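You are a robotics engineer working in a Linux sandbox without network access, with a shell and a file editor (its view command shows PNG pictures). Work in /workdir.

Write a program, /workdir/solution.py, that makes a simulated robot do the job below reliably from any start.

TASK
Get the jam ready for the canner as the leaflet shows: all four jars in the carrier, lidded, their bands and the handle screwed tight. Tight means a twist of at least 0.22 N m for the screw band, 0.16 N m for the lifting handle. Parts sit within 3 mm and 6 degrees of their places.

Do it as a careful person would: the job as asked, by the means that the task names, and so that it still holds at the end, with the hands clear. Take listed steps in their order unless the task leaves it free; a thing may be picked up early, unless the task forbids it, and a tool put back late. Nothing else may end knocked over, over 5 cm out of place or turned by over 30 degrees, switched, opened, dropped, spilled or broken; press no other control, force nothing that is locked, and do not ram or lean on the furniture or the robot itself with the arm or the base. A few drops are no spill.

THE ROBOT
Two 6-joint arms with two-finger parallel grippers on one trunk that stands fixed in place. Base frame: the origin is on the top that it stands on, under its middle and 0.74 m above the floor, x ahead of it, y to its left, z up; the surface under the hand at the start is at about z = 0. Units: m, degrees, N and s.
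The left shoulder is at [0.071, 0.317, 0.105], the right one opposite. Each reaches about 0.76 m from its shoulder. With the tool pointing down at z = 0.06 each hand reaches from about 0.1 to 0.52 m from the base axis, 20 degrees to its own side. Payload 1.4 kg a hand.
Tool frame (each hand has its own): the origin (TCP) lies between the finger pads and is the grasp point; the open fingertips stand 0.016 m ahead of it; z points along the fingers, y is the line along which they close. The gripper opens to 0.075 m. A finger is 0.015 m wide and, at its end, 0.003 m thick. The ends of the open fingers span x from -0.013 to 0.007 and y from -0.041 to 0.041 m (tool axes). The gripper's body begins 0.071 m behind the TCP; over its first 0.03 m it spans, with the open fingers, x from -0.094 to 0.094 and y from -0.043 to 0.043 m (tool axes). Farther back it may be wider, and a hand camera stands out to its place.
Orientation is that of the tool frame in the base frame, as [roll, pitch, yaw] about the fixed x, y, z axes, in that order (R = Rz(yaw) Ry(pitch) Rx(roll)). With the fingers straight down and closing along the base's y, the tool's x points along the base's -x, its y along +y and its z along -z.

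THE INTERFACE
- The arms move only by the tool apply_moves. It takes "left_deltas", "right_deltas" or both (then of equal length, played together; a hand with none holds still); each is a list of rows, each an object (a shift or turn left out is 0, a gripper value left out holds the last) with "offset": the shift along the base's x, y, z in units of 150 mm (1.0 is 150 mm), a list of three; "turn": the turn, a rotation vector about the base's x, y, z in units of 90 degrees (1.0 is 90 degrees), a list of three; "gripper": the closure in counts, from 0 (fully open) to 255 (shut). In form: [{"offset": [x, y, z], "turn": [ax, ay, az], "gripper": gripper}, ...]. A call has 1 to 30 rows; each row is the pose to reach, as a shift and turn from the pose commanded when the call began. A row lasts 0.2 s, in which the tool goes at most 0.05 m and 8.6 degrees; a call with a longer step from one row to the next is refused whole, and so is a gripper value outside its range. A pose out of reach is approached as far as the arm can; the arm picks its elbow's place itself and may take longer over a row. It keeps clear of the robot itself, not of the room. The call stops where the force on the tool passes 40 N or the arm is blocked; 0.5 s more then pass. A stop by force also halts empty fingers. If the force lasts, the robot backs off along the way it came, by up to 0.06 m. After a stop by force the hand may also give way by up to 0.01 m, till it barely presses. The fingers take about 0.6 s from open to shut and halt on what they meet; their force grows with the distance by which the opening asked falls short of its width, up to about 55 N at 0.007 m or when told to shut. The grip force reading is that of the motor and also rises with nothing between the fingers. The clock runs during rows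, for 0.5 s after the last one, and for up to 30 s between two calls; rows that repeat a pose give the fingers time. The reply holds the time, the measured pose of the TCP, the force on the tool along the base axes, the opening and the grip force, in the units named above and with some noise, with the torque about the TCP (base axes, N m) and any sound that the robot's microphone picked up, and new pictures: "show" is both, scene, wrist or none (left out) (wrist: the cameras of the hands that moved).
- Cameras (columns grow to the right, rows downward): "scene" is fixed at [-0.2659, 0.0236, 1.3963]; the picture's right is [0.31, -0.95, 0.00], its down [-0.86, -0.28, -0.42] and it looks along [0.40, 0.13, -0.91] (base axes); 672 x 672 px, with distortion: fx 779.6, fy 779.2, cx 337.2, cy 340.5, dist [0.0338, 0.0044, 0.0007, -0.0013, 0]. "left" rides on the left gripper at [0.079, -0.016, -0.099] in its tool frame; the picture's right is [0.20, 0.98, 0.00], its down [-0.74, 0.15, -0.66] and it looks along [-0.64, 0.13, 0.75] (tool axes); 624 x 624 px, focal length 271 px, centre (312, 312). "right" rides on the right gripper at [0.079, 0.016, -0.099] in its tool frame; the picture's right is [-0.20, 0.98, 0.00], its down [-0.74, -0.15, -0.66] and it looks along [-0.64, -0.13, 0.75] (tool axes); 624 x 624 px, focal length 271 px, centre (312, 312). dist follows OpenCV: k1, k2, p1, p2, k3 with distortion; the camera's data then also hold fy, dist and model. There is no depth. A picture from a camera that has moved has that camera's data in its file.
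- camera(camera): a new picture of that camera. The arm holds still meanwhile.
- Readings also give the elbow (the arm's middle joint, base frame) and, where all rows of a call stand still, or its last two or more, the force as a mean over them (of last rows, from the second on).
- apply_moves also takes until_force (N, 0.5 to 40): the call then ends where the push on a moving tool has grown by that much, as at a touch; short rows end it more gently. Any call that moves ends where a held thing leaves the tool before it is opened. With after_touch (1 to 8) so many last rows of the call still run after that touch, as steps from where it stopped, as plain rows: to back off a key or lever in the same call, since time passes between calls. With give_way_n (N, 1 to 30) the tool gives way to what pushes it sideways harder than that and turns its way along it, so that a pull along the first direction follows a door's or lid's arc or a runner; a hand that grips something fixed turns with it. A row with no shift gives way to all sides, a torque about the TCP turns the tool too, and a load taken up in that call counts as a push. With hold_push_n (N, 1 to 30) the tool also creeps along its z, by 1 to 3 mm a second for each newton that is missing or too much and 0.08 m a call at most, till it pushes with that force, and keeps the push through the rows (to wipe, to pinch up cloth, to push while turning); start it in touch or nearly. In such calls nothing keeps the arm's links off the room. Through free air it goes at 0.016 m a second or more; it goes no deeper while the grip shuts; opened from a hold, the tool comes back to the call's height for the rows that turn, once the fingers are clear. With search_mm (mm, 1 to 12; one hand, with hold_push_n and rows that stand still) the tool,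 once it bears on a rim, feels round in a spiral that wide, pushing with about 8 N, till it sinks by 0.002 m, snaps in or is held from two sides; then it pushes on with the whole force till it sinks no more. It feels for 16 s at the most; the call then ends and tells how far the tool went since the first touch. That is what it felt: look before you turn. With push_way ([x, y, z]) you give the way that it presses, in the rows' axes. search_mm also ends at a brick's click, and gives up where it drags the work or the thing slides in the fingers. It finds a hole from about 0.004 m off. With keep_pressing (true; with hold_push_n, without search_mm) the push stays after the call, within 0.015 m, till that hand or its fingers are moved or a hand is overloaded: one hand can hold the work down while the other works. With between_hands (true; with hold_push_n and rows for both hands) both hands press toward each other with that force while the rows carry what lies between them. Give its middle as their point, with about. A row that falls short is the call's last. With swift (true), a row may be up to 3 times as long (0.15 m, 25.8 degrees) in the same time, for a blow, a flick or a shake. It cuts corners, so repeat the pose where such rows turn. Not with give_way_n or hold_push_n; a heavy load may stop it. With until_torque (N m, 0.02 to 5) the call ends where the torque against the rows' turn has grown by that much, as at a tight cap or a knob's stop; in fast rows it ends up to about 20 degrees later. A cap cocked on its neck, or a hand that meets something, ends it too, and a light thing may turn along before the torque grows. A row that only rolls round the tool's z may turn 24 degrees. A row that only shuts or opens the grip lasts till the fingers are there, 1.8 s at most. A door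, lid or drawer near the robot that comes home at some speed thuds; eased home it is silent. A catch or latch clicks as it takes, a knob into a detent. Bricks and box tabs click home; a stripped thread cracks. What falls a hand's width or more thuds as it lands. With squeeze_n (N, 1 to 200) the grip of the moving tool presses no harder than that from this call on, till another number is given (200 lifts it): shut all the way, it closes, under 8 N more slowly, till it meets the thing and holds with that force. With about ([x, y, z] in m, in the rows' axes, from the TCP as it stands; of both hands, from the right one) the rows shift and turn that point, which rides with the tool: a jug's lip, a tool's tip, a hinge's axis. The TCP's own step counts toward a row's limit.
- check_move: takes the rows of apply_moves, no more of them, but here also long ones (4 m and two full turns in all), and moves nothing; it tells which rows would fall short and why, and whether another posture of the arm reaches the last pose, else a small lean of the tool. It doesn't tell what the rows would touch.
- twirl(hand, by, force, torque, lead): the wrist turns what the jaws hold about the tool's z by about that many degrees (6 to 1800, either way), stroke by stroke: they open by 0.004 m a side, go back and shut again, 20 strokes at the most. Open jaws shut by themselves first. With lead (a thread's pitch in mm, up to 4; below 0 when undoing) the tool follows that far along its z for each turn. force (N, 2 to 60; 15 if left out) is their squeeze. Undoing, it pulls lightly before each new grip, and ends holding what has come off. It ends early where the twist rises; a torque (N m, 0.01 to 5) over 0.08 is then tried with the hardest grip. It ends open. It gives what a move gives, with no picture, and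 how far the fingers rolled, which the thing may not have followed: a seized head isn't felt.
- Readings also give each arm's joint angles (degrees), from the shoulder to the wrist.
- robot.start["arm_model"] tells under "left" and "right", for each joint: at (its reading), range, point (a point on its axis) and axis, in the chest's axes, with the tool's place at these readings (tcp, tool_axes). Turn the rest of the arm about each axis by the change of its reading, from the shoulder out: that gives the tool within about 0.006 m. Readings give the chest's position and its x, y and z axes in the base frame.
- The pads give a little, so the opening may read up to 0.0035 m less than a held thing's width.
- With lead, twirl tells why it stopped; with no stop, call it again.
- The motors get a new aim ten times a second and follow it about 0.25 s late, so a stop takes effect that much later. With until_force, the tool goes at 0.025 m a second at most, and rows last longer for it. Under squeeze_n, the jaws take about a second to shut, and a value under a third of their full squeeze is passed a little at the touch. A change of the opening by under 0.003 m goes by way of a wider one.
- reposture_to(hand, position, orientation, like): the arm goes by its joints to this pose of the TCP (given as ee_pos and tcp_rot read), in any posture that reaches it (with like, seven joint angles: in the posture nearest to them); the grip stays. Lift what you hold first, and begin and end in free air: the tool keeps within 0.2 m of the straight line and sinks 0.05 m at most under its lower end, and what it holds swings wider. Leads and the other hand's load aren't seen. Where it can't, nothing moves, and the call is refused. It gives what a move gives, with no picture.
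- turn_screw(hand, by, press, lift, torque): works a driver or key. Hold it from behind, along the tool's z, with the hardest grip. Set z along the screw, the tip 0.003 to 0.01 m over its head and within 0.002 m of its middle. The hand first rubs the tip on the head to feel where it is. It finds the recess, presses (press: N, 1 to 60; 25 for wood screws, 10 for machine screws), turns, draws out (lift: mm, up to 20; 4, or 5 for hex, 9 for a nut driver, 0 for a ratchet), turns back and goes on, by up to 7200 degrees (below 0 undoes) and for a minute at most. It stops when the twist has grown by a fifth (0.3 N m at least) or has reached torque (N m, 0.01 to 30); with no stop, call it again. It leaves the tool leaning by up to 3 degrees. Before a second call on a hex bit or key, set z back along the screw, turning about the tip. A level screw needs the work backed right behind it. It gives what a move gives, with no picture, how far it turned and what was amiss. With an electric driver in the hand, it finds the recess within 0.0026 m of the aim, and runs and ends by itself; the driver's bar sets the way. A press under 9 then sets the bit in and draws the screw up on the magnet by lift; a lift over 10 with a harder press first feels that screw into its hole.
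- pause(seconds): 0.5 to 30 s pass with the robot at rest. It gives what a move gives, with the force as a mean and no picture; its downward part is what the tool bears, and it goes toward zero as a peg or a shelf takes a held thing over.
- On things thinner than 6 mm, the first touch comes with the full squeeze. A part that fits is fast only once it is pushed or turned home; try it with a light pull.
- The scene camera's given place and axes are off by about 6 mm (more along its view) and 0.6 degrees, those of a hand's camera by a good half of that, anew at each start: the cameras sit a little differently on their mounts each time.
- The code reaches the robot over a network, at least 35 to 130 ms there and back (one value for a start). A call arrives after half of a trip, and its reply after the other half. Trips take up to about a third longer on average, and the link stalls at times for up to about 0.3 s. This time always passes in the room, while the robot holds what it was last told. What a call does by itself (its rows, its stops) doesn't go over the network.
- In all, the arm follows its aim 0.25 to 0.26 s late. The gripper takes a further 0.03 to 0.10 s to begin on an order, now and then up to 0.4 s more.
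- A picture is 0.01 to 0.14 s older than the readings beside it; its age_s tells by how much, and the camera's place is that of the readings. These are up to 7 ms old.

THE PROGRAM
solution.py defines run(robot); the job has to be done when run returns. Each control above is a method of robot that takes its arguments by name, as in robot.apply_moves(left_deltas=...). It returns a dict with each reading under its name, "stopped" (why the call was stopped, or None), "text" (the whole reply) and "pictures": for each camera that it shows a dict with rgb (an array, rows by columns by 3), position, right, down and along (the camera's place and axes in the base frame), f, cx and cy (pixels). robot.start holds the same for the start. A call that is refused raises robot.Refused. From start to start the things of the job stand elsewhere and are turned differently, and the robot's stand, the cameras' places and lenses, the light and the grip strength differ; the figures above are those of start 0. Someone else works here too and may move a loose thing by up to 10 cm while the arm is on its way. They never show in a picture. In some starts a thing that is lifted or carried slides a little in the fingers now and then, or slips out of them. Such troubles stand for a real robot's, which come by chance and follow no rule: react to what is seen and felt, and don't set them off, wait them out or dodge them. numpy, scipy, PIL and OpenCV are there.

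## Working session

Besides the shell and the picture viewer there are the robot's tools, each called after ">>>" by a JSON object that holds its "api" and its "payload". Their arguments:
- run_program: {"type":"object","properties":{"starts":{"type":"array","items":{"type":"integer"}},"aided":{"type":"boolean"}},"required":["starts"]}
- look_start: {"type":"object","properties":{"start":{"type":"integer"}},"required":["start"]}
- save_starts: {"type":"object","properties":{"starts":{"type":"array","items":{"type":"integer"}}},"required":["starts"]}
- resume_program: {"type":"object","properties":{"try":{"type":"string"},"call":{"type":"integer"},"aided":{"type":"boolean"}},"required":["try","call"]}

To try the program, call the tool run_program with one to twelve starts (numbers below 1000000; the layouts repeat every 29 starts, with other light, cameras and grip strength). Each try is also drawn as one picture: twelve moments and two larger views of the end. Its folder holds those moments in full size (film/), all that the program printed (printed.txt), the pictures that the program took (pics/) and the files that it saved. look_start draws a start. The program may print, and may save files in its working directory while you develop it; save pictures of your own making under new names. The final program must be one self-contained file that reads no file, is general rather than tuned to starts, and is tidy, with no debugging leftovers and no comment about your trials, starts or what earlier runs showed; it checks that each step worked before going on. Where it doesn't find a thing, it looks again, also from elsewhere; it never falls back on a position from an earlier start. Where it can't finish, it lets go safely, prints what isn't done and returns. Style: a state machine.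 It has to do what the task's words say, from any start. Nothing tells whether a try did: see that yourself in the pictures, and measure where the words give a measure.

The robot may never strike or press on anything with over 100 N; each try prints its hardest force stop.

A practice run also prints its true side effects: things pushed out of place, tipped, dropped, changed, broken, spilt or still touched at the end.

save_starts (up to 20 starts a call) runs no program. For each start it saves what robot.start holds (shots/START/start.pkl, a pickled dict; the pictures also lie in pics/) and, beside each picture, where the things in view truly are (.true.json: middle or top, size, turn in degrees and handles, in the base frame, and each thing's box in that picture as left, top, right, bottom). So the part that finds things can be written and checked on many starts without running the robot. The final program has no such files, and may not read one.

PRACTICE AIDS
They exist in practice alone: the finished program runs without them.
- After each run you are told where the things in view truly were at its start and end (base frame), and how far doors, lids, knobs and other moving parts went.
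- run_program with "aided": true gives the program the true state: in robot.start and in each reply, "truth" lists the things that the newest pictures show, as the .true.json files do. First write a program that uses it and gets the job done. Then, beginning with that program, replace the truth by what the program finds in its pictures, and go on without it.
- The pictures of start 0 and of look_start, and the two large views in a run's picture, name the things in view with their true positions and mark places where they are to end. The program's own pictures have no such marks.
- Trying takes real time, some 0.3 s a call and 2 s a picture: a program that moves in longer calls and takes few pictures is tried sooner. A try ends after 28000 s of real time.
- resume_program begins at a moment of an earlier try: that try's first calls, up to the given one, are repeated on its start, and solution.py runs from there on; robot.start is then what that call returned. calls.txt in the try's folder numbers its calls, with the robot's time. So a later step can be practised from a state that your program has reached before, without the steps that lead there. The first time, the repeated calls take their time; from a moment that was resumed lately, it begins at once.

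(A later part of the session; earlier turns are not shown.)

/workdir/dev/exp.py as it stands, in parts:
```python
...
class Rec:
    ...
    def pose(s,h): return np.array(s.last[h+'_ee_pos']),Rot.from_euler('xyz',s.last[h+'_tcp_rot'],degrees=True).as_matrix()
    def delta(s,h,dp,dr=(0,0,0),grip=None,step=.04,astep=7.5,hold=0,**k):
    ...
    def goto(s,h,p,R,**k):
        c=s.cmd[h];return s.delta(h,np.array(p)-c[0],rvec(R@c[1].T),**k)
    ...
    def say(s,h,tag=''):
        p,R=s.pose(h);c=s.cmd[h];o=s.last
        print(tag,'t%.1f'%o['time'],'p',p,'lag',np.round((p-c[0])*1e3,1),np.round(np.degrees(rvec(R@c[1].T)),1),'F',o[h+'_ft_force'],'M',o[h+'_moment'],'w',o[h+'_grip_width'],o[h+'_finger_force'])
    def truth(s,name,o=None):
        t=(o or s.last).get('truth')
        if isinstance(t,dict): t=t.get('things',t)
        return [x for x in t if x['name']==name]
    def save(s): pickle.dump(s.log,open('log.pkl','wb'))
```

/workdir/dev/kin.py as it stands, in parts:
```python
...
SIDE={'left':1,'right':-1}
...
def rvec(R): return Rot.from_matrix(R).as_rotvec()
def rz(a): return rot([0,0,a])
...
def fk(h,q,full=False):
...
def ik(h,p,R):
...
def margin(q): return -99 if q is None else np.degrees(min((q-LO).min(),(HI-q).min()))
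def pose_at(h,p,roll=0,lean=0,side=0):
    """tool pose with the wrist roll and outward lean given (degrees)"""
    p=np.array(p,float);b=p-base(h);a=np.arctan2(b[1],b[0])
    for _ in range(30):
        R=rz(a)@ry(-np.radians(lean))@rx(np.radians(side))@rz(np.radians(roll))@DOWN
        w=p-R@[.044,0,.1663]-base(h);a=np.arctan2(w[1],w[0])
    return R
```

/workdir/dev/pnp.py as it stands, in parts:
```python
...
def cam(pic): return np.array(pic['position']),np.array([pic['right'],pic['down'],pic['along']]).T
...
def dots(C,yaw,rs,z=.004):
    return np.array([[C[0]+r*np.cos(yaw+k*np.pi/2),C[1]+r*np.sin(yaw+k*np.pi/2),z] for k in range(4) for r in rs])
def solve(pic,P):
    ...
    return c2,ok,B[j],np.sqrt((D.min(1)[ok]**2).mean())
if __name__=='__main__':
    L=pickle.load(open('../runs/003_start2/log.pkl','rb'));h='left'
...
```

View /tmp/m0.png

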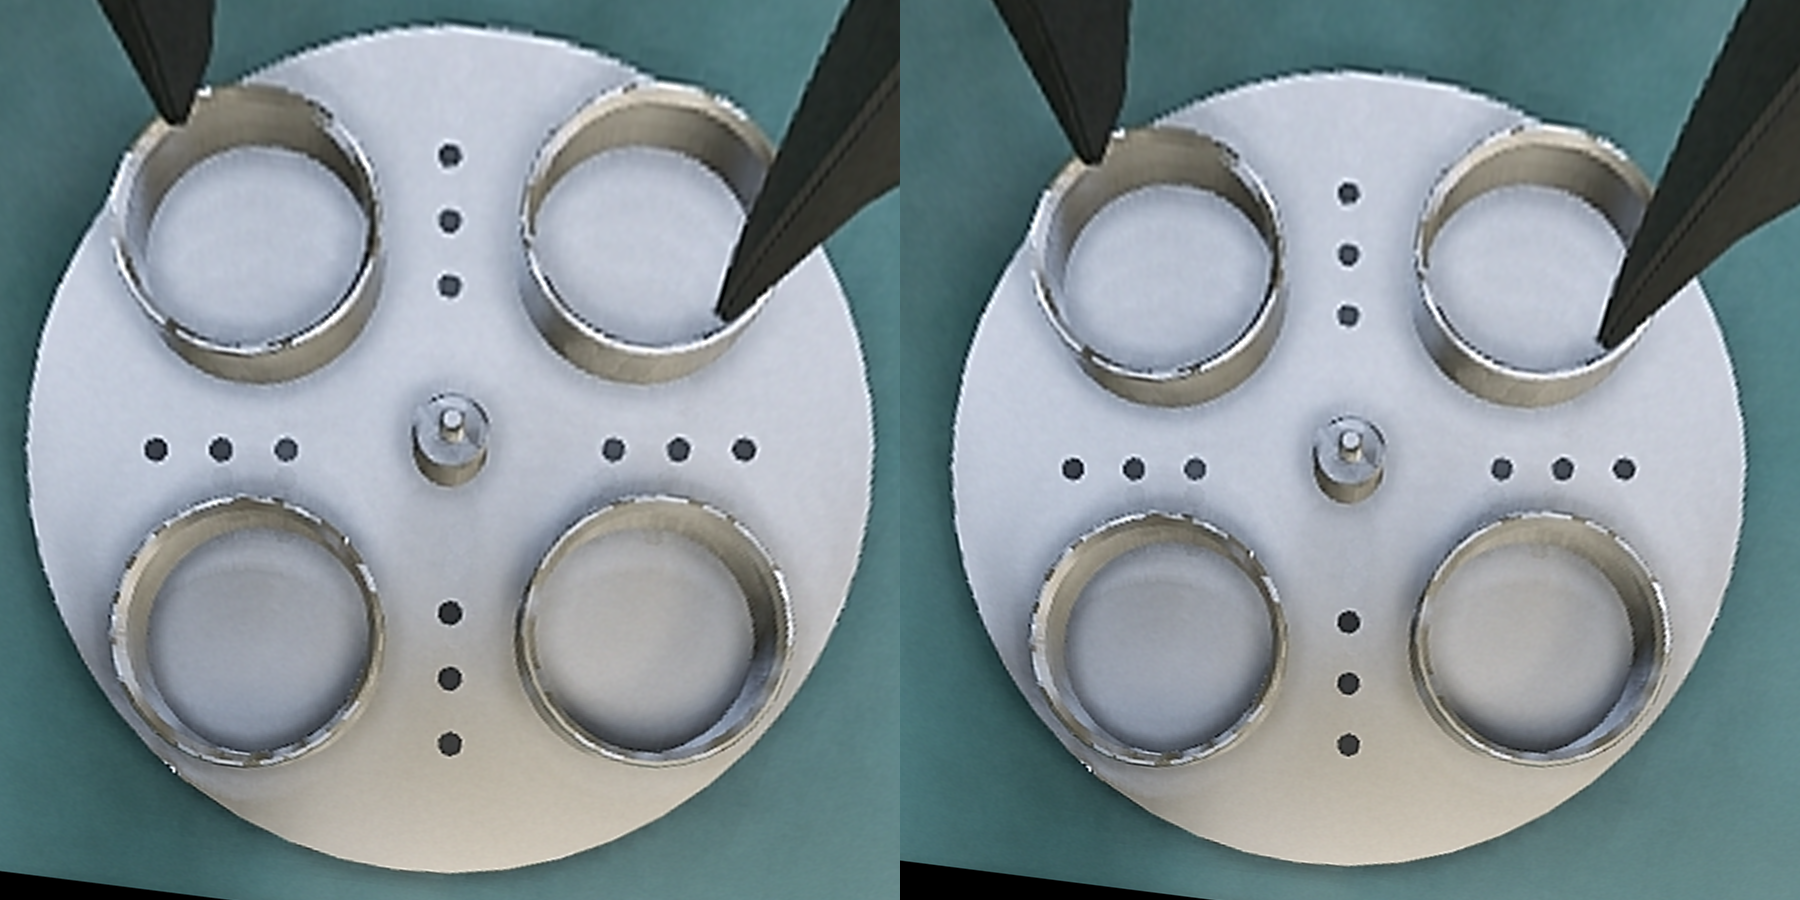

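```bash
cd /workdir/dev; sed -n '/^def cam/,/^if __name__/p' pnp.py | grep -v '^if __name__' > pnp_core.py
cat > exp2.py <<'EOF'
import cv2
from scipy.optimize import least_squares
RS=[.04,.056,.072]
class Lab(Rec):
    def __init__(s,robot):
        super().__init__(robot);s.off={h:np.zeros(6) for h in SIDE}
        c=s.truth('jar carrier')
        if c: s.C=np.array(c[0]['centre'][:2]+[0]);s.yaw=np.radians(c[0]['yaw'])
    def pocket(s,k): return s.C+rz(s.yaw+np.pi/4+k*np.pi/2)@[.07,0,0]
    def true(s,h): return fk(h,ik(h,*s.pose(h))+s.off[h])
    def toread(s,h,p,R):
        q=ik(h,np.array(p,float),R)
        if margin(q-s.off[h])<1: print('MARGIN',np.degrees(q-s.off[h]))
        return fk(h,q-s.off[h])
    def go(s,h,p,roll=0,lean=0,R=None,**k):
        R=pose_at(h,p,roll,lean) if R is None else R
        return s.goto(h,*s.toread(h,p,R),**k)
    def sync(s,h): s.cmd[h]=s.pose(h)
    def calib(s,h,o):
        sv=solve(o['pictures'][h],dots(s.C,s.yaw,RS))
        if sv is None: print('no dots');return
        c=cam(o['pictures'][h]);dR=sv[0][1]@c[1].T;p,R=s.pose(h);pt=sv[0][0]+dR@(p-c[0]);Rt=dR@R;q=ik(h,p,R)
        def f(x):
            a,b=fk(h,q+x);return np.r_[(a-pt)/.002,rvec(b@Rt.T)/.003,x/.04]
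        s.off[h]=least_squares(f,np.zeros(6)).x;print('calib',sv[1].sum(),np.degrees(s.off[h]),np.degrees(rvec(dR)),(pt-p)*1e3)
    def near(s,name,p):
        t=min(s.truth(name),key=lambda x:np.linalg.norm(np.array(x['centre'][:2])-p[:2]));return t
    def tell(s,h,name,ref,tag=''):
        t=s.near(name,s.true(h)[0]);s.say(h,tag);p,R=s.true(h)
        print('     ',name,'rel',np.round((np.array(t['centre'])-ref)*1e3,1),'yaw',t['yaw'],'tilt',t['tilt'],'tcp rel',np.round((p-ref)*1e3,1),'tool z',np.round(np.degrees(R[:2,2]),1),[l for l in s.last['text'].split('\n') if not l.startswith(('left_','right_','chest','time','left joints','right joints'))])
        return np.array(t['centre'])
EOF
cat > e2.py <<'EOF'
def run(robot):
    r=Lab(robot);h='left'
    try:
        o=r.go(h,r.C+[0,0,.11],show='wrist');r.calib(h,o)
        J=np.array(r.near('jam jar',np.array([.31,.43]))['centre'])*[1,1,0]
        r.go(h,J+[0,0,.12],show='wrist');r.tell(h,'jam jar',J,'above')
        r.go(h,J+[0,0,.09],show='wrist');r.tell(h,'jam jar',J,'above')
        r.go(h,J+[0,0,.05],step=.02,show='wrist');r.tell(h,'jam jar',J,'down')
        r.delta(h,[0,0,0],grip=255,squeeze_n=25,show='wrist');r.tell(h,'jam jar',J,'grip')
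        r.go(h,J+[0,0,.11],step=.02,hold=2,show='wrist');r.tell(h,'jam jar',J,'lift')
        P=min((r.pocket(k) for k in range(4)),key=lambda p:np.linalg.norm(p-J))
        r.go(h,P+[0,0,.11],hold=2,show='both');c=r.tell(h,'jam jar',P,'over')
        for i in range(3):
            d=(P-c)*[1,1,0];r.delta(h,d+[0,0,-.008],show='wrist');c=r.tell(h,'jam jar',P,'fix')
        r.delta(h,[0,0,-.05],step=.004,until_force=8,show='wrist');c=r.tell(h,'jam jar',P,'down')
        print(r.last['text'])
        r.delta(h,[0,0,0],hold=5,hold_push_n=15,show='wrist');c=r.tell(h,'jam jar',P,'push')
        print(r.last['text'])
    finally: r.save()
EOF
cat kin.py exp.py pnp_core.py exp2.py e2.py > ../solution.py
```

```text
(no output)
```

>>> {"api": "run_program", "payload": {"starts": [2], "aided": true}}

```text
start 2: the program ran to its end; ended at 17 s after 12 calls; force stops 0; side effects: jam jar2 is still touched; picture: runs/004_start2/film.png
truly, at the start (base frame, m): jar carrier middle [0.387, 0.202, 0.013], turned -93.0 degrees; jam jar middle [0.171, 0.24, 0.035], turned -83.0 degrees; jar lid middle [0.24, -0.074, 0.008], turned 85.0 degrees; jam jar middle [0.205, 0.419, 0.035], turned 110.0 degrees; jar lid middle [0.228, -0.307, 0.008], turned -157.0 degrees; jam jar middle [0.31, 0.426, 0.035], turned -21.0 degrees; jar lid middle [0.453, -0.074, 0.008], turned 14.0 degrees; jam jar middle [0.22, 0.592, 0.035], turned 156.0 degrees; jar lid middle [0.458, 0.004, 0.008], turned 11.0 degrees; screw band middle [0.334, -0.124, 0.011], turned 158.0 degrees; screw band middle [0.299, -0.253, 0.011], turned -90.0 degrees; screw band middle [0.243, 0.008, 0.011], turned -69.0 degrees; screw band middle [0.379, -0.288, 0.011], turned 154.0 degrees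; lifting handle middle [0.569, 0.393, 0.062], turned 81.0 degrees; handle holder middle [0.323, 0.59, 0.014], turned -90.0 degrees; leaflet middle [0.694, 0.129, 0.133], turned -95.0 degrees
truly, at the end (base frame, m): jar carrier middle [0.387, 0.202, 0.013], turned -93.0 degrees; jam jar middle [0.171, 0.24, 0.035], turned -83.0 degrees; jar lid middle [0.24, -0.074, 0.008], turned 85.0 degrees; jam jar middle [0.205, 0.419, 0.035], turned 110.0 degrees; jar lid middle [0.228, -0.307, 0.008], turned -157.0 degrees; jam jar middle [0.342, 0.253, 0.04], turned -57.0 degrees; jar lid middle [0.453, -0.074, 0.008], turned 14.0 degrees; jam jar middle [0.22, 0.592, 0.035], turned 156.0 degrees; jar lid middle [0.458, 0.004, 0.008], turned 11.0 degrees; screw band middle [0.334, -0.124, 0.011], turned 158.0 degrees; screw band middle [0.299, -0.253, 0.011], turned -90.0 degrees; screw band middle [0.243, 0.008, 0.011], turned -69.0 degrees; screw band middle [0.379, -0.288, 0.011], turned 154.0 degrees; lifting handle middle [0.569, 0.393, 0.062], turned 81.0 degrees; handle holder middle [0.323, 0.59, 0.014], turned -90.0 degrees; leaflet middle [0.694, 0.129, 0.133], turned -95.0 degrees
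t hand): the force on the tool changed by as much as was asked; the commanded pose now lies on the row's line, as far along as the tool got
down t15.2 p [0.3385 0.2511 0.0568] lag [ 3.3 -5.2 25.9] [-0.7 -1.1  0.3] F [0.5, 0.1, 2.9] M [0.1, -0.02, 0.03] w 0.0537 25.6
      jam jar rel [ 1.8 -1.  40. ] yaw -57.0 tilt 1 tcp rel [-1.2 -0.3 61.4] tool z [ 1.1 -0.7] ["stopped in row 11 (left hand): the force on the tool changed by as much as was asked; the commanded pose now lies on the row's line, as far along as the tool got"]
time: 15.2
left_ee_pos: [0.3385, 0.2511, 0.0568]
left_tcp_rot: [-178.2, 3.8, 176.0]
left_ft_force: [0.5, 0.1, 2.9]
left_moment: [0.1, -0.02, 0.03]
left_grip_width: 0.0537
left_finger_force: 25.6
left_joint angles: [8.4, 10.1, 0.0, 108.7, 57.3, 88.5, 4.3]
left_elbow: [0.1249, 0.29, 0.365]
right_ee_pos: [0.3973, -0.2938, 0.1225]
right_tcp_rot: [179.4, -1.2, 179.8]
right_ft_force: [0.5, -0.9, 0.1]
right_moment: [0.03, 0.02, 0.0]
right_grip_width: 0.0751
right_finger_force: 0.0
right_joint angles: [0.6, 25.8, 0.0, 73.6, 81.8, 89.4, 0.8]
right_elbow: [0.1951, -0.2992, 0.343]
left joints allow a turn about the tool's z of: [130.0, -120.0]
chest position: [-0.0, -0.0002, 0.105]
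chest axes: [[1.0, 0.0, 0.0], [0.0, 1.0, 0.0], [0.0, 0.0, 1.0]]
stopped in row 11 (left hand): the force on the tool changed by as much as was asked; the commanded pose now lies on the row's line, as far along as the tool got
push t17.0 p [0.3385 0.2505 0.0556] lag [ 3.3 -5.8 24.7] [-0.7 -1.3  0.2] F [1.2, -0.5, 13.3] M [0.29, 0.09, -0.05] w 0.0537 25.4
      jam jar rel [ 1.8 -1.  40. ] yaw -57.0 tilt 1 tcp rel [-1.2 -0.9 60.2] tool z [ 1.3 -0.7] []
time: 17.0
left_ee_pos: [0.3385, 0.2505, 0.0556]
left_tcp_rot: [-178.2, 4.0, 175.9]
left_ft_force: [1.2, -0.5, 13.3]
left_mean force: [0.9, -0.79, 8.32]
left_moment: [0.29, 0.09, -0.05]
left_grip_width: 0.0537
left_finger_force: 25.4
left_joint angles: [8.5, 10.0, 0.0, 109.1, 56.8, 88.5, 4.4]
left_elbow: [0.1249, 0.29, 0.365]
right_ee_pos: [0.3973, -0.2938, 0.1224]
right_tcp_rot: [179.4, -1.2, 179.8]
right_ft_force: [0.2, -0.2, 0.3]
right_mean force: [-0.02, 0.18, -0.16]
right_moment: [0.04, 0.0, 0.01]
right_grip_width: 0.0751
right_finger_force: 0.1
right_joint angles: [0.6, 25.8, 0.0, 73.6, 81.8, 89.4, 0.8]
right_elbow: [0.1951, -0.2992, 0.343]
left joints allow a turn about the tool's z of: [130.0, -120.0]
chest position: [-0.0, -0.0002, 0.105]
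chest axes: [[1.0, 0.0, 0.0001], [0.0, 1.0, 0.0001], [-0.0001, -0.0001, 1.0]]
```

```bash
cd /workdir/runs/004_start2; grep -v '^left_\|^right_\|^chest\|^left j' printed.txt | cut -c1-200 | head -24; cat > /workdir/dev/sheet.py <<'EOF'
import pickle,sys,cv2,numpy as np
def sheet(ims,cols=4,size=468,out='/tmp/m0.png',labels=None):
    rows=(len(ims)+cols-1)//cols;W=np.zeros((rows*size,cols*size,3),np.uint8)
    for i,im in enumerate(ims):
        im=cv2.resize(np.ascontiguousarray(im),(size,size),interpolation=cv2.INTER_AREA if im.shape[0]>size else cv2.INTER_CUBIC)
        if labels: cv2.putText(im,str(labels[i]),(4,16),0,.5,(255,255,0),1,cv2.LINE_AA)
        W[i//cols*size:(i//cols+1)*size,i%cols*size:(i%cols+1)*size]=im
    cv2.imwrite(out,W[...,::-1])
if __name__=='__main__':
    import glob
    L=pickle.load(open(glob.glob(f'/workdir/runs/{sys.argv[1]}_*/log.pkl')[0],'rb'));h=sys.argv[2]
    idx=[int(x) for x in sys.argv[3].split(',')];cols=int(sys.argv[4]);size=int(sys.argv[5])
    c=[int(x) for x in sys.argv[6].split(',')] if len(sys.argv)>6 else [0,0,672]
    sheet([L[i][2]['pictures'][h]['rgb'][c[1]:c[1]+c[2],c[0]:c[0]+c[2]] for i in idx],cols,size,labels=idx)
EOF
python3 /workdir/dev/sheet.py 004 left 2,3,5,7,10,12 3 560 80,30,460
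```

```text
calib 12 [-0.7088  2.3326 -3.5655  4.0042  0.9876 -4.2938] [ 1.652   2.4512 -5.0511] [0.4916 2.3389 4.5706]
above t3.3 p [0.3113 0.4264 0.1117] lag [-0.9  2.3 -3. ] [-0.2  0.9 -0.5] F [1.9, 2.0, 1.7] M [-0.03, 0.01, -0.02] w 0.0751 0.0
      jam jar rel [ 0.  0. 35.] yaw -21.0 tilt 0 tcp rel [ -0.8   2.3 117. ] tool z [-0.9 -0.2] []
above t4.0 p [0.3056 0.4231 0.0844] lag [-6.1 -0.7 -0.4] [-0.6  1.7 -0.4] F [0.7, 0.3, 0.4] M [0.01, 0.01, -0.02] w 0.0751 0.0
      jam jar rel [ 0.  0. 35.] yaw -21.0 tilt 0 tcp rel [-6.  -0.6 89.9] tool z [-1.7 -0.6] []
down t5.0 p [0.3081 0.4243 0.0527] lag [-2.9  0.8  7.3] [ 0.2  0.  -0.3] F [-1.0, -0.1, 1.0] M [-0.01, 0.05, 0.0] w 0.0751 0.0
      jam jar rel [ 0.  0. 35.] yaw -21.0 tilt 0 tcp rel [-3.   0.8 57.6] tool z [0.  0.2] []
grip t6.6 p [0.3114 0.4255 0.0506] lag [0.4 2.  5.2] [ 0.8 -0.6 -0.2] F [0.5, 1.8, 2.3] M [-0.01, 0.01, -0.02] w 0.0537 26.1
      jam jar rel [ 2. -4. 35.] yaw -21.0 tilt 0 tcp rel [ 0.3  2.  55.3] tool z [0.6 0.8] []
lift t8.1 p [0.3089 0.4246 0.0951] lag [-3.1  0.6 -9.6] [-0.2  1.5 -0.1] F [-0.7, 0.5, -3.1] M [0.02, -0.02, 0.03] w 0.0537 25.0
      jam jar rel [ 0. -5. 78.] yaw -21.0 tilt 2 tcp rel [ -2.9   0.7 100.5] tool z [-1.5 -0.2] []
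over t10.1 p [0.3392 0.2498 0.1013] lag [-1.5 -1.5 -3.6] [ 0.1 -0.   0.4] F [-2.0, 0.1, -3.9] M [-0.02, 0.0, 0.04] w 0.0537 26.1
      jam jar rel [ 3.8 -2.  85. ] yaw -56.0 tilt 1 tcp rel [ -1.4  -1.5 106.4] tool z [0.  0.1] []
fix t10.9 p [0.3378 0.2508 0.0968] lag [ 1.  -2.5 -0.1] [0.1 0.3 0.4] F [1.3, -1.0, -0.7] M [-0.02, 0.0, 0.06] w 0.0537 25.5
      jam jar rel [ 1.8 -2.  80. ] yaw -56.0 tilt 1 tcp rel [ -2.7  -0.5 102. ] tool z [-0.3  0.1] []
fix t11.7 p [0.3356 0.2517 0.0883] lag [ 0.6 -3.6 -0.6] [0.1 0.5 0.3] F [1.8, -0.9, -1.3] M [0.02, 0.07, 0.03] w 0.0537 25.8
      jam jar rel [-0.2 -1.  72. ] yaw -57.0 tilt 2 tcp rel [-4.7  0.4 93.5] tool z [-0.5  0.1] []
fix t12.4 p [0.3357 0.2531 0.0815] lag [ 0.5 -3.2  0.6] [0.1 0.4 0.3] F [0.8, -0.2, -1.1] M [0.05, 0.03, 0.07] w 0.0537 25.7
      jam jar rel [-0.2 -0.  65. ] yaw -57.0 tilt 1 tcp rel [-4.5  1.8 86.7] tool z [-0.4  0.1] []
STOP stopped in row 11 (left hand): the force on the tool changed by as much as was asked; the commanded pose now lies on the row's line, as far along as the tool got
down t15.2 p [0.3385 0.2511 0.0568] lag [ 3.3 -5.2 25.9] [-0.7 -1.1  0.3] F [0.5, 0.1, 2.9] M [0.1, -0.02, 0.03] w 0.0537 25.6
      jam jar rel [ 1.8 -1.  40. ] yaw -57.0 tilt 1 tcp rel [-1.2 -0.3 61.4] tool z [ 1.1 -0.7] ["stopped in row 11 (left hand): the force on the tool changed by as much as was asked; the commanded po
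time: 15.2
stopped in row 11 (left hand): the force on the tool changed by as much as was asked; the commanded pose now lies on the row's line, as far along as the tool got
```

View /tmp/m0.png

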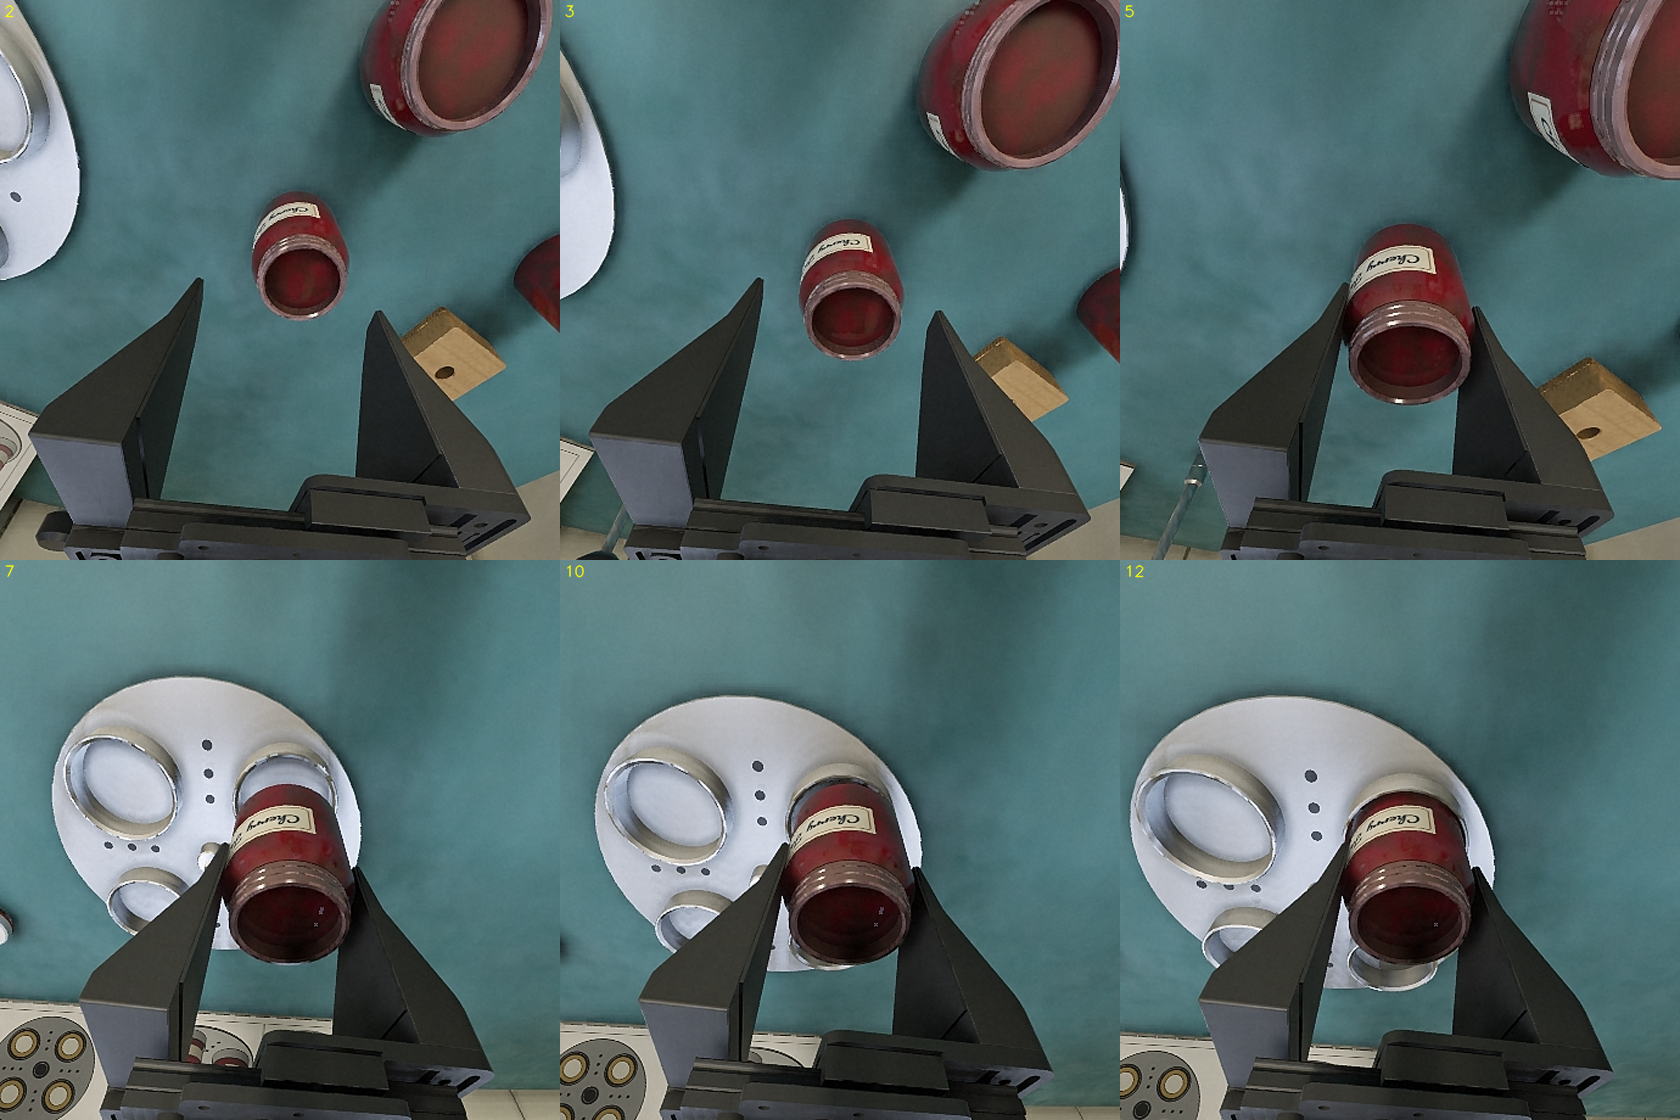

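```bash
cd /workdir/dev; cat >> exp.py <<'EOF'
import builtins
_out=open('out.txt','w') if __name__!='exp' else None
def print(*a,**k): builtins.print(*a,file=_out,flush=True)
EOF
cat > e3.py <<'EOF'
def run(robot):
    r=Lab(robot);h='left';r.off[h]=np.radians([-0.7088,2.3326,-3.5655,4.0042,0.9876,-4.2938])
    r.C=np.array([.387,.202,0]);r.yaw=np.radians(-93)
    try:
        P=min((r.pocket(k) for k in range(4)),key=lambda p:np.linalg.norm(p-[.31,.426,0]))
        r.tell(h,'jam jar',P,'start')
        for a in (-15,-15,-15,15,15,15):
            r.delta(h,[0,0,0],[0,0,np.radians(a)],astep=4,hold=2,show='wrist' if a<0 else None);r.tell(h,'jam jar',P,'turn %d'%a);print(r.truth('jar carrier')[0])
        r.delta(h,[0,0,0],grip=0);r.tell(h,'jam jar',P,'open')
        r.go(h,P+[0,0,.12],show='wrist');r.tell(h,'jam jar',P,'up')
        J=np.array([.24,-.074,0])
        r.go(h,J+[0,0,.08],show='wrist');r.tell(h,'jar lid',J,'above')
        r.go(h,J+[0,0,.04],grip=40,show='wrist');r.tell(h,'jar lid',J,'above')
        r.go(h,J+[0,0,.018],step=.01,show='wrist');r.tell(h,'jar lid',J,'down')
        r.delta(h,[0,0,0],grip=255,squeeze_n=15,show='wrist');r.tell(h,'jar lid',J,'grip')
        r.go(h,J+[0,0,.10],step=.02,hold=2,show='wrist');r.tell(h,'jar lid',J,'lift')
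        r.go(h,P+[0,0,.125],hold=2,show='wrist');c=r.tell(h,'jar lid',P,'over')
        Q=np.array(r.near('jam jar',P)['centre'])
        for i in range(3):
            d=(Q-c)*[1,1,0];r.delta(h,d+[0,0,-.008],show='wrist');c=r.tell(h,'jar lid',Q*[1,1,0],'fix')
        r.delta(h,[0,0,-.04],step=.004,until_force=6,show='wrist');c=r.tell(h,'jar lid',Q*[1,1,0],'down')
        r.delta(h,[0,0,0],hold=5,hold_push_n=8,show='wrist');c=r.tell(h,'jar lid',Q*[1,1,0],'push')
        r.delta(h,[0,0,0],grip=40,show='wrist');r.tell(h,'jar lid',Q*[1,1,0],'open')
        r.sync(h);r.go(h,P+[0,0,.125],show='wrist');r.tell(h,'jar lid',Q*[1,1,0],'up')
    finally: r.save()
EOF
cat kin.py exp.py pnp_core.py exp2.py e3.py > ../solution.py
```

```text
(no output)
```

>>> {"api": "resume_program", "payload": {"try": "004_start2", "call": 12, "aided": true}}

```text
start 2: the program ran to its end; ended at 45 s after 21 calls; force stops 0; side effects: none; picture: runs/005_start2/film.png
truly, at the start (base frame, m): jar carrier middle [0.387, 0.202, 0.013], turned -93.0 degrees; jam jar middle [0.171, 0.24, 0.035], turned -83.0 degrees; jar lid middle [0.24, -0.074, 0.008], turned 85.0 degrees; jam jar middle [0.205, 0.419, 0.035], turned 110.0 degrees; jar lid middle [0.228, -0.307, 0.008], turned -157.0 degrees; jam jar middle [0.31, 0.426, 0.035], turned -21.0 degrees; jar lid middle [0.453, -0.074, 0.008], turned 14.0 degrees; jam jar middle [0.22, 0.592, 0.035], turned 156.0 degrees; jar lid middle [0.458, 0.004, 0.008], turned 11.0 degrees; screw band middle [0.334, -0.124, 0.011], turned 158.0 degrees; screw band middle [0.299, -0.253, 0.011], turned -90.0 degrees; screw band middle [0.243, 0.008, 0.011], turned -69.0 degrees; screw band middle [0.379, -0.288, 0.011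], turned 154.0 degrees; lifting handle middle [0.569, 0.393, 0.062], turned 81.0 degrees; handle holder middle [0.323, 0.59, 0.014], turned -90.0 degrees; leaflet middle [0.694, 0.129, 0.133], turned -95.0 degrees
truly, at the end (base frame, m): jar carrier middle [0.387, 0.202, 0.013], turned -93.0 degrees; jam jar middle [0.171, 0.24, 0.035], turned -83.0 degrees; jar lid middle [0.345, 0.254, 0.079], turned 160.0 degrees; jam jar middle [0.205, 0.419, 0.035], turned 110.0 degrees; jar lid middle [0.228, -0.307, 0.008], turned -157.0 degrees; jam jar middle [0.343, 0.252, 0.04], turned -98.0 degrees; jar lid middle [0.453, -0.074, 0.008], turned 14.0 degrees; jam jar middle [0.22, 0.592, 0.035], turned 156.0 degrees; jar lid middle [0.458, 0.004, 0.008], turned 11.0 degrees; screw band middle [0.334, -0.124, 0.011], turned 158.0 degrees; screw band middle [0.299, -0.253, 0.011], turned -90.0 degrees; screw band middle [0.243, 0.008, 0.011], turned -69.0 degrees; screw band middle [0.379, -0.288, 0.011], turned 154.0 degrees; lifting handle middle [0.569, 0.393, 0.062], turned 81.0 degrees; handle holder middle [0.323, 0.59, 0.014], turned -90.0 degrees; leaflet middle [0.694, 0.129, 0.133], turned -95.0 degrees
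```

```bash
cd /workdir/runs/005*; cut -c1-200 out.txt
```

```text
start t17.0 p [0.3383 0.2505 0.0556] lag [0. 0. 0.] [0. 0. 0.] F [1.6, -1.0, 13.3] M [0.32, 0.09, -0.02] w 0.0537 25.3
      jam jar rel [ 1.8 -1.  40. ] yaw -57.0 tilt 1 tcp rel [-1.4 -0.9 60.2] tool z [ 1.3 -0.7] []
turn -15 t18.8 p [0.3377 0.2514 0.0555] lag [-0.6  0.9 -0.1] [ 0.4 -0.4  1.6] F [-1.0, -1.2, 12.1] M [0.24, -0.08, 0.12] w 0.0537 25.5
      jam jar rel [ 1.8 -1.  40. ] yaw -70.0 tilt 1 tcp rel [-1.2 -0.2 60.3] tool z [ 1.1 -1.1] []
{'name': 'jar carrier', 'centre': [0.387, 0.202, 0.013], 'size': [0.208, 0.208, 0.026], 'yaw': -93.0, 'tilt': 0, 'foot_top_z': [0.0, 0.026]}
turn -15 t20.5 p [0.338  0.2526 0.0552] lag [-0.3  2.1 -0.4] [ 0.6 -0.5  2.1] F [-1.4, -1.8, 12.3] M [0.19, -0.23, 0.14] w 0.0537 25.5
      jam jar rel [ 2.8 -1.  41. ] yaw -84.0 tilt 1 tcp rel [-0.1  0.6 60.1] tool z [ 0.4 -1.5] []
{'name': 'jar carrier', 'centre': [0.387, 0.202, 0.013], 'size': [0.208, 0.208, 0.026], 'yaw': -93.0, 'tilt': 0, 'foot_top_z': [0.0, 0.026]}
turn -15 t22.3 p [0.3384 0.2532 0.0556] lag [0.1 2.7 0. ] [ 1.  -0.6  2.1] F [-1.7, -2.3, 12.7] M [0.15, -0.26, 0.11] w 0.0537 25.0
      jam jar rel [ 3.8 -1.  41. ] yaw -99.0 tilt 2 tcp rel [ 1.1  0.6 60.6] tool z [-0.5 -1.6] []
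{'name': 'jar carrier', 'centre': [0.387, 0.202, 0.013], 'size': [0.208, 0.208, 0.026], 'yaw': -93.0, 'tilt': 0, 'foot_top_z': [0.0, 0.026]}
REFUSED apply_moves show must be both, scene, wrist or none
STOP None
turn 15 t22.3 p [0.3384 0.2532 0.0556] lag [0.1 2.7 0. ] [  1.   -0.5 -12.9] F [-1.7, -2.3, 12.7] M [0.15, -0.26, 0.11] w 0.0537 25.0
      jam jar rel [ 3.8 -1.  41. ] yaw -99.0 tilt 2 tcp rel [ 1.1  0.6 60.6] tool z [-0.5 -1.6] []
{'name': 'jar carrier', 'centre': [0.387, 0.202, 0.013], 'size': [0.208, 0.208, 0.026], 'yaw': -93.0, 'tilt': 0, 'foot_top_z': [0.0, 0.026]}
REFUSED apply_moves show must be both, scene, wrist or none
STOP None
turn 15 t22.3 p [0.3384 0.2532 0.0556] lag [0.1 2.7 0. ] [  1.1  -0.4 -27.9] F [-1.7, -2.3, 12.7] M [0.15, -0.26, 0.11] w 0.0537 25.0
      jam jar rel [ 3.8 -1.  41. ] yaw -99.0 tilt 2 tcp rel [ 1.1  0.6 60.6] tool z [-0.5 -1.6] []
{'name': 'jar carrier', 'centre': [0.387, 0.202, 0.013], 'size': [0.208, 0.208, 0.026], 'yaw': -93.0, 'tilt': 0, 'foot_top_z': [0.0, 0.026]}
REFUSED apply_moves show must be both, scene, wrist or none
STOP None
turn 15 t22.3 p [0.3384 0.2532 0.0556] lag [0.1 2.7 0. ] [  1.1  -0.2 -42.9] F [-1.7, -2.3, 12.7] M [0.15, -0.26, 0.11] w 0.0537 25.0
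      jam jar rel [ 3.8 -1.  41. ] yaw -99.0 tilt 2 tcp rel [ 1.1  0.6 60.6] tool z [-0.5 -1.6] []
{'name': 'jar carrier', 'centre': [0.387, 0.202, 0.013], 'size': [0.208, 0.208, 0.026], 'yaw': -93.0, 'tilt': 0, 'foot_top_z': [0.0, 0.026]}
open t23.4 p [0.342  0.2525 0.0426] lag [  3.7   2.  -13. ] [  0.9  -0.2 -44.2] F [1.1, -0.1, 0.2] M [0.02, 0.05, -0.02] w 0.0748 0.0
      jam jar rel [ 2.8 -2.  40. ] yaw -99.0 tilt 0 tcp rel [ 4.9 -0.2 47.2] tool z [-0.7 -1.8] []
up t24.4 p [0.3454 0.252  0.088 ] lag [  4.5   0.8 -26.9] [ -0.4   0.3 -44.4] F [-0.1, -0.1, -1.3] M [0.04, -0.03, 0.05] w 0.0748 0.0
      jam jar rel [ 2.8 -2.  40. ] yaw -99.0 tilt 0 tcp rel [ 7.4 -0.6 93.1] tool z [-2.1 -1.5] []
above t26.7 p [ 0.243  -0.0819  0.0646] lag [  1.8  -3.2 -15.8] [ -1.2  -0.3 -44. ] F [-1.6, 2.5, -1.3] M [0.02, -0.07, 0.03] w 0.0748 0.0
      jar lid rel [0. 0. 8.] yaw 85.0 tilt 0 tcp rel [ 2.5 -6.2 64.4] tool z [-2.2 -0.6] []
above t28.1 p [ 0.2409 -0.0783  0.0302] lag [  0.1  -0.5 -10.1] [ -0.5   0.6 -44.4] F [-1.1, -1.1, 1.8] M [0.01, 0.01, 0.05] w 0.0637 0.2
      jar lid rel [1. 0. 8.] yaw 85.0 tilt 0 tcp rel [ 0.8 -3.3 30.1] tool z [-2.7  0.4] []
down t29.3 p [ 0.2391 -0.0773  0.018 ] lag [-1.5  0.2 -0.4] [ -0.6   1.1 -44.5] F [-1.0, 0.1, 7.4] M [-0.06, -0.17, 0.01] w 0.0635 0.1
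      jar lid rel [10. -5.  8.] yaw 103.0 tilt 0 tcp rel [-1.  -2.4 17.8] tool z [-3.1  0.5] []
grip t31.5 p [ 0.2441 -0.0812  0.0169] lag [ 3.5 -3.7 -1.5] [ -0.5  -0.9 -44.7] F [0.6, 0.0, 6.5] M [0.0, -0.04, 0.01] w 0.0435 10.9
      jar lid rel [16. -7.  8.] yaw 103.0 tilt 0 tcp rel [ 4.  -6.4 16.6] tool z [-1.4 -0.2] []
lift t33.4 p [ 0.2421 -0.0775  0.0869] lag [  0.6   1.8 -13.7] [ -0.1   0.3 -44.6] F [-1.6, 3.3, -1.8] M [-0.02, 0.0, -0.02] w 0.0435 11.0
      jar lid rel [13. -5. 77.] yaw 103.0 tilt 1 tcp rel [ 1.5 -1.4 86.8] tool z [-2.3  0.7] []
over t36.2 p [0.3435 0.2535 0.0963] lag [  2.5   2.3 -23.6] [ -0.6   1.6 -44.3] F [0.4, 0.1, -0.3] M [0.02, -0.01, 0.06] w 0.0435 10.6
      jar lid rel [11.8 -3.  87. ] yaw 158.0 tilt 2 tcp rel [  5.4   1.  101.5] tool z [-3.2 -1.2] []
fix t37.0 p [0.3354 0.2554 0.092 ] lag [  3.4   3.2 -19.9] [ -0.7   1.7 -44.3] F [2.9, 0.1, 1.3] M [0.02, 0.01, 0.04] w 0.0435 10.8
      jar lid rel [ 1.  1. 83.] yaw 158.0 tilt 2 tcp rel [-5.3  5.  97.5] tool z [-3.4 -1.2] []
fix t37.8 p [0.3351 0.2553 0.0897] lag [  4.1   4.1 -14.2] [ -0.4   0.8 -44.3] F [2.9, 0.2, 3.9] M [-0.07, 0.08, 0.0] w 0.0435 10.3
      jar lid rel [ 0.  1. 81.] yaw 158.0 tilt 1 tcp rel [-5.6  4.8 95.2] tool z [-2.5 -1.3] []
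fix t38.5 p [0.3345 0.2546 0.0892] lag [ 3.5  4.4 -6.7] [ -0.1   0.2 -44.6] F [2.3, 0.4, 8.7] M [-0.17, 0.16, 0.0] w 0.0435 10.4
      jar lid rel [-1.  0. 81.] yaw 158.0 tilt 0 tcp rel [-6.2  4.1 94.8] tool z [-1.8 -1.3] []
STOP stopped in row 5 (left hand): the force on the tool changed by as much as was asked; the commanded pose now lies on the row's line, as far along as the tool got
down t40.0 p [0.3336 0.2554 0.0901] lag [ 2.6  5.2 34.2] [  0.1  -0.7 -44.6] F [0.0, 0.3, 2.1] M [-0.06, 0.08, 0.02] w 0.0435 10.7
      jar lid rel [-1.  0. 82.] yaw 158.0 tilt 1 tcp rel [-7.1  4.9 95.7] tool z [-0.9 -1.4] ["stopped in row 5 (left hand): the force on the tool changed by as much as was asked; the commanded pose n
push t41.8 p [0.3349 0.2552 0.0898] lag [ 3.9  5.  33.9] [  0.3  -1.  -44.5] F [1.7, -0.1, 8.0] M [-0.13, 0.19, 0.0] w 0.0435 10.5
      jar lid rel [-1.  0. 82.] yaw 158.0 tilt 1 tcp rel [-5.8  4.7 95.4] tool z [-0.6 -1.3] []
open t42.8 p [0.335  0.2553 0.0892] lag [ 4.   5.1 33.3] [  0.5  -1.1 -44.6] F [0.8, 0.1, 7.5] M [-0.15, 0.15, -0.02] w 0.0635 0.2
      jar lid rel [-7. -4. 85.] yaw 158.0 tilt 14 tcp rel [-5.6  4.8 94.8] tool z [-0.5 -1.2] []
up t44.6 p [0.3384 0.2496 0.1092] lag [ -2.6  -1.6 -10.7] [-1.  -0.3 -2.2] F [-2.3, 0.2, -1.0] M [-0.02, -0.02, -0.02] w 0.0635 0.1
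      jar lid rel [ 2.  2. 79.] yaw 160.0 tilt 13 tcp rel [ -5.1   0.4 114.3] tool z [ 0.2 -1.1] []
```

```bash
cd /workdir/dev; cat > a3.py <<'EOF'
import pickle
from kin import *
L=pickle.load(open('../runs/003_start2/log.pkl','rb'))
h='left';T=[];D=[];Js=[];W=[]
def jac(h,q):
    p,R,P,A=fk(h,q,True);return np.r_[np.cross(A,p-P).T,A.T]
for i,(n,k,o) in enumerate(L):
    if 'left_ee_pos' not in o or n=='start': continue
    pm=np.array(o['left_ee_pos']);Rm=Rot.from_euler('xyz',o['left_tcp_rot'],degrees=True).as_matrix()
    q=ik(h,pm,Rm);qc=ik(h,*k['cmd'][h]);J=jac(h,q);w=np.r_[o['left_ft_force'],o['left_moment']]
    T.append(J.T@w);D.append(q-qc);Js.append(J);W.append(w)
T=np.array(T);D=np.array(D);W=np.array(W)
for j in range(6):
    A=np.c_[D[:,j],np.ones(len(D))];c=np.linalg.lstsq(A,T[:,j],rcond=None)[0];print(j,c,np.std(A@c-T[:,j]),np.std(T[:,j]))
A=np.concatenate([np.c_[np.linalg.inv(J.T)*d,np.linalg.inv(J.T)] for J,d in zip(Js,D)]);w=np.tile([2,2,2,50,50,50],len(D))
c=np.linalg.lstsq(A*w[:,None],W.ravel()*w,rcond=None)[0];print(c);print((A@c-W.ravel()).reshape(-1,6).std(0))
EOF
python3 a3.py
```

```text
0 [12.7094  0.0026] 0.18288932962655088 0.18841126883677312
1 [-11.8372  -0.0034] 0.2607708102543194 0.3202638686293341
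2 [52.737 -0.288] 0.3706083857642023 0.7817204298350979
3 [-49.7816  -0.0597] 0.405181594526762 0.5611929203649876
4 [4.4375 0.015 ] 0.08763542890683133 0.08820238797098294
5 [-0.6985 -0.0139] 0.044450914555471815 0.04471542987887807
[ 3.6259 -0.2069  5.3923 -5.9582  4.5492  1.7725  0.0073 -0.0062 -0.1072 -0.0779  0.0145 -0.0099]
[2.2314 0.7177 1.0385 0.0224 0.0345 0.0208]
```

```bash
cd /workdir/dev; cat >> a3.py <<'EOF'
print('---')
from scipy.optimize import least_squares
def pred(x,lam,mu):
    out=[]
    for J,d in zip(Js,D):
        tau=x[:6]*(d-x[6:12]);A=J.T
        out.append(np.linalg.solve(A.T@A+np.diag([mu]*3+[lam]*3),A.T@tau))
    return np.array(out)
for lam in (.01,.1,1,10,100,1e4):
    s=least_squares(lambda x:np.r_[((pred(x,lam,1e-6)-W)[:,:3]).ravel(),x[6:]*100],np.r_[80,80,80,10,10,10,np.zeros(6)])
    print(lam,s.x[:6],np.degrees(s.x[6:]),(pred(s.x,lam,1e-6)-W).std(0))
print(np.c_[np.round(np.degrees(D),2),np.round(T,2)][20:])
EOF
python3 a3.py | sed -n '/---/,$p'
```

```text
---
0.01 [ 22.0597  23.3799  14.2497   7.0943 104.9177  -2.657 ] [-0.0659 -0.0701  0.2431 -0.0971  0.0181 -0.007 ] [0.7564 0.5125 0.5544 0.2842 0.5432 0.0473]
0.1 [21.0364 27.3297 20.5135 10.0602 49.8545 -3.1136] [-0.1094 -0.0513  0.2579 -0.1101  0.0541 -0.011 ] [0.7707 0.5025 0.623  0.1834 0.5061 0.041 ]
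1 [ 21.878   20.6752  59.282    9.6498 -16.1238  -4.7309] [-0.0249 -0.0406  0.3043 -0.0323  0.0061  0.0068] [1.0957 0.4987 0.7808 0.0757 0.222  0.037 ]
10 [ 23.4704  12.464   89.1025   8.8381 -10.4907 -32.614 ] [-0.0434 -0.0368  0.2991  0.0808  0.0347  0.0293] [1.2524 0.5199 0.7005 0.0217 0.0315 0.0423]
100 [ 24.5039  11.0586  94.0063   9.2425  -7.2374 -66.5713] [-0.0685 -0.0237  0.2952  0.1019  0.0306  0.041 ] [1.2633 0.5268 0.684  0.02   0.0257 0.0298]
10000.0 [ 24.6695  10.8683  94.5583   9.3127  -6.8791 -73.1389] [-0.0711 -0.0212  0.2946  0.1044  0.0298  0.0426] [1.2642 0.5275 0.6819 0.0202 0.0278 0.0266]
[[ 0.16  0.2  -0.64  0.74 -0.2  -0.01  0.2  -0.24 -1.03 -0.62  0.15 -0.06]
 [-0.01 -1.29  0.9  -0.31 -0.11 -0.58 -0.64  0.18  0.86  0.86 -0.24  0.09]
 [ 0.09  0.35 -1.02  1.37 -0.19 -0.51 -0.15 -0.42 -0.53 -0.23 -0.02 -0.06]
 [ 0.01 -0.19  0.21  0.19 -0.1  -0.22  0.11  0.08  0.09  0.07  0.07 -0.04]
 [-0.05 -0.6   0.86  0.04 -0.1  -0.16 -0.05  0.12  0.61  0.53 -0.02  0.01]
 [-0.04 -1.08  1.33 -0.15 -0.1  -0.07 -0.06  0.19  0.79  0.64 -0.02 -0.01]
 [-0.13 -1.37  1.25 -0.48 -0.1  -0.09  0.01  0.49  1.18  0.79 -0.03  0.03]
 [-0.07 -0.93  0.59 -0.35 -0.1  -0.15  0.08  0.12  0.44  0.35  0.04 -0.02]
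 [ 0.02 -0.41 -0.2  -0.09 -0.11 -0.24 -0.09 -0.16 -0.24 -0.13 -0.05  0.  ]
 [ 0.03  0.01 -0.48  0.17 -0.1  -0.24 -0.21 -0.31 -0.48 -0.24 -0.11  0.02]
 [ 0.03  0.52 -0.47  0.25 -0.1  -0.35  0.23 -0.47 -0.92 -0.51  0.12 -0.04]
 [ 0.1   0.93 -0.31  0.19 -0.1  -0.32  0.11 -0.4  -0.91 -0.56  0.07 -0.05]
 [ 0.01  1.15 -0.57  0.32 -0.09 -0.13  0.13 -0.05 -0.67 -0.63  0.09 -0.02]
 [-0.18  1.3  -0.79  0.39 -0.09  0.17 -0.02 -0.2  -0.97 -0.8  -0.02  0.01]
 [-0.42  1.38 -0.91  0.42 -0.09  0.4  -0.24 -0.58 -1.16 -0.72 -0.1   0.03]
 [-0.34  1.41 -0.56  0.35 -0.09  0.63 -0.16 -0.3  -1.2  -0.95 -0.1   0.01]
 [-0.1   1.15 -0.32  0.27 -0.09  0.39  0.04 -0.21 -0.89 -0.72  0.03  0.01]
 [ 0.06  1.09 -0.2   0.2  -0.09  0.12  0.21 -0.08 -0.7  -0.63  0.11  0.02]
 [ 0.24  0.85  0.18 -0.03 -0.09 -0.16  0.33 -0.16 -0.58 -0.46  0.13 -0.06]
 [ 0.32  0.78  0.26  0.07 -0.1  -0.34 -0.06  0.09 -0.32 -0.4  -0.03 -0.  ]
 [ 0.4   0.63  0.49 -0.02 -0.1  -0.51  0.07 -0.24 -0.09  0.09 -0.01 -0.02]
 [ 0.25  0.51  1.09 -0.51 -0.1  -0.37 -0.19  0.37  0.22 -0.08 -0.09  0.  ]
 [ 0.24  0.55  1.42 -0.77 -0.1  -0.36  0.23  0.31  0.39  0.11  0.1  -0.03]
 [ 0.23  0.42  1.1  -0.72 -0.1  -0.35  0.23  0.34  0.6   0.31  0.14 -0.05]
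 [ 0.22  0.54  1.   -0.64 -0.1  -0.34  0.24  0.57  0.8   0.36  0.13 -0.07]
 [ 0.22  0.46  0.61 -0.27 -0.1  -0.34  0.08  0.29  0.18 -0.04  0.05 -0.04]
 [ 0.2   0.5   0.11  0.09 -0.1  -0.32  0.34  0.08 -0.52 -0.56  0.13 -0.11]
 [ 0.2   0.49 -0.3   0.31 -0.1  -0.32 -0.06 -0.41 -0.74 -0.43 -0.03 -0.05]
 [ 0.2   0.59 -0.57  0.47 -0.1  -0.32  0.07 -0.55 -1.02 -0.59  0.02 -0.02]
 [ 0.18  0.62 -0.05  0.23 -0.1  -0.3  -0.34 -0.28 -0.62 -0.4  -0.14  0.01]
 [ 0.23  0.65 -0.47  0.32 -0.1  -0.35  0.03 -0.53 -0.96 -0.51  0.02 -0.  ]]
```

```bash
cd /workdir/dev; python3 -c "
import pickle
L=pickle.load(open('../runs/005_start2/log.pkl','rb'))
print([(i,list(o['pictures'])) for i,(n,k,o) in enumerate(L)])"; python3 sheet.py 005 left 7,9,10,11,14,18 3 560 190,110,280
```

```text
[(0, ['left']), (1, ['left']), (2, ['left']), (3, ['left']), (4, []), (5, ['left']), (6, ['left']), (7, ['left']), (8, ['left']), (9, ['left']), (10, ['left']), (11, ['left']), (12, ['left']), (13, ['left']), (14, ['left']), (15, ['left']), (16, ['left']), (17, ['left']), (18, ['left'])]
```

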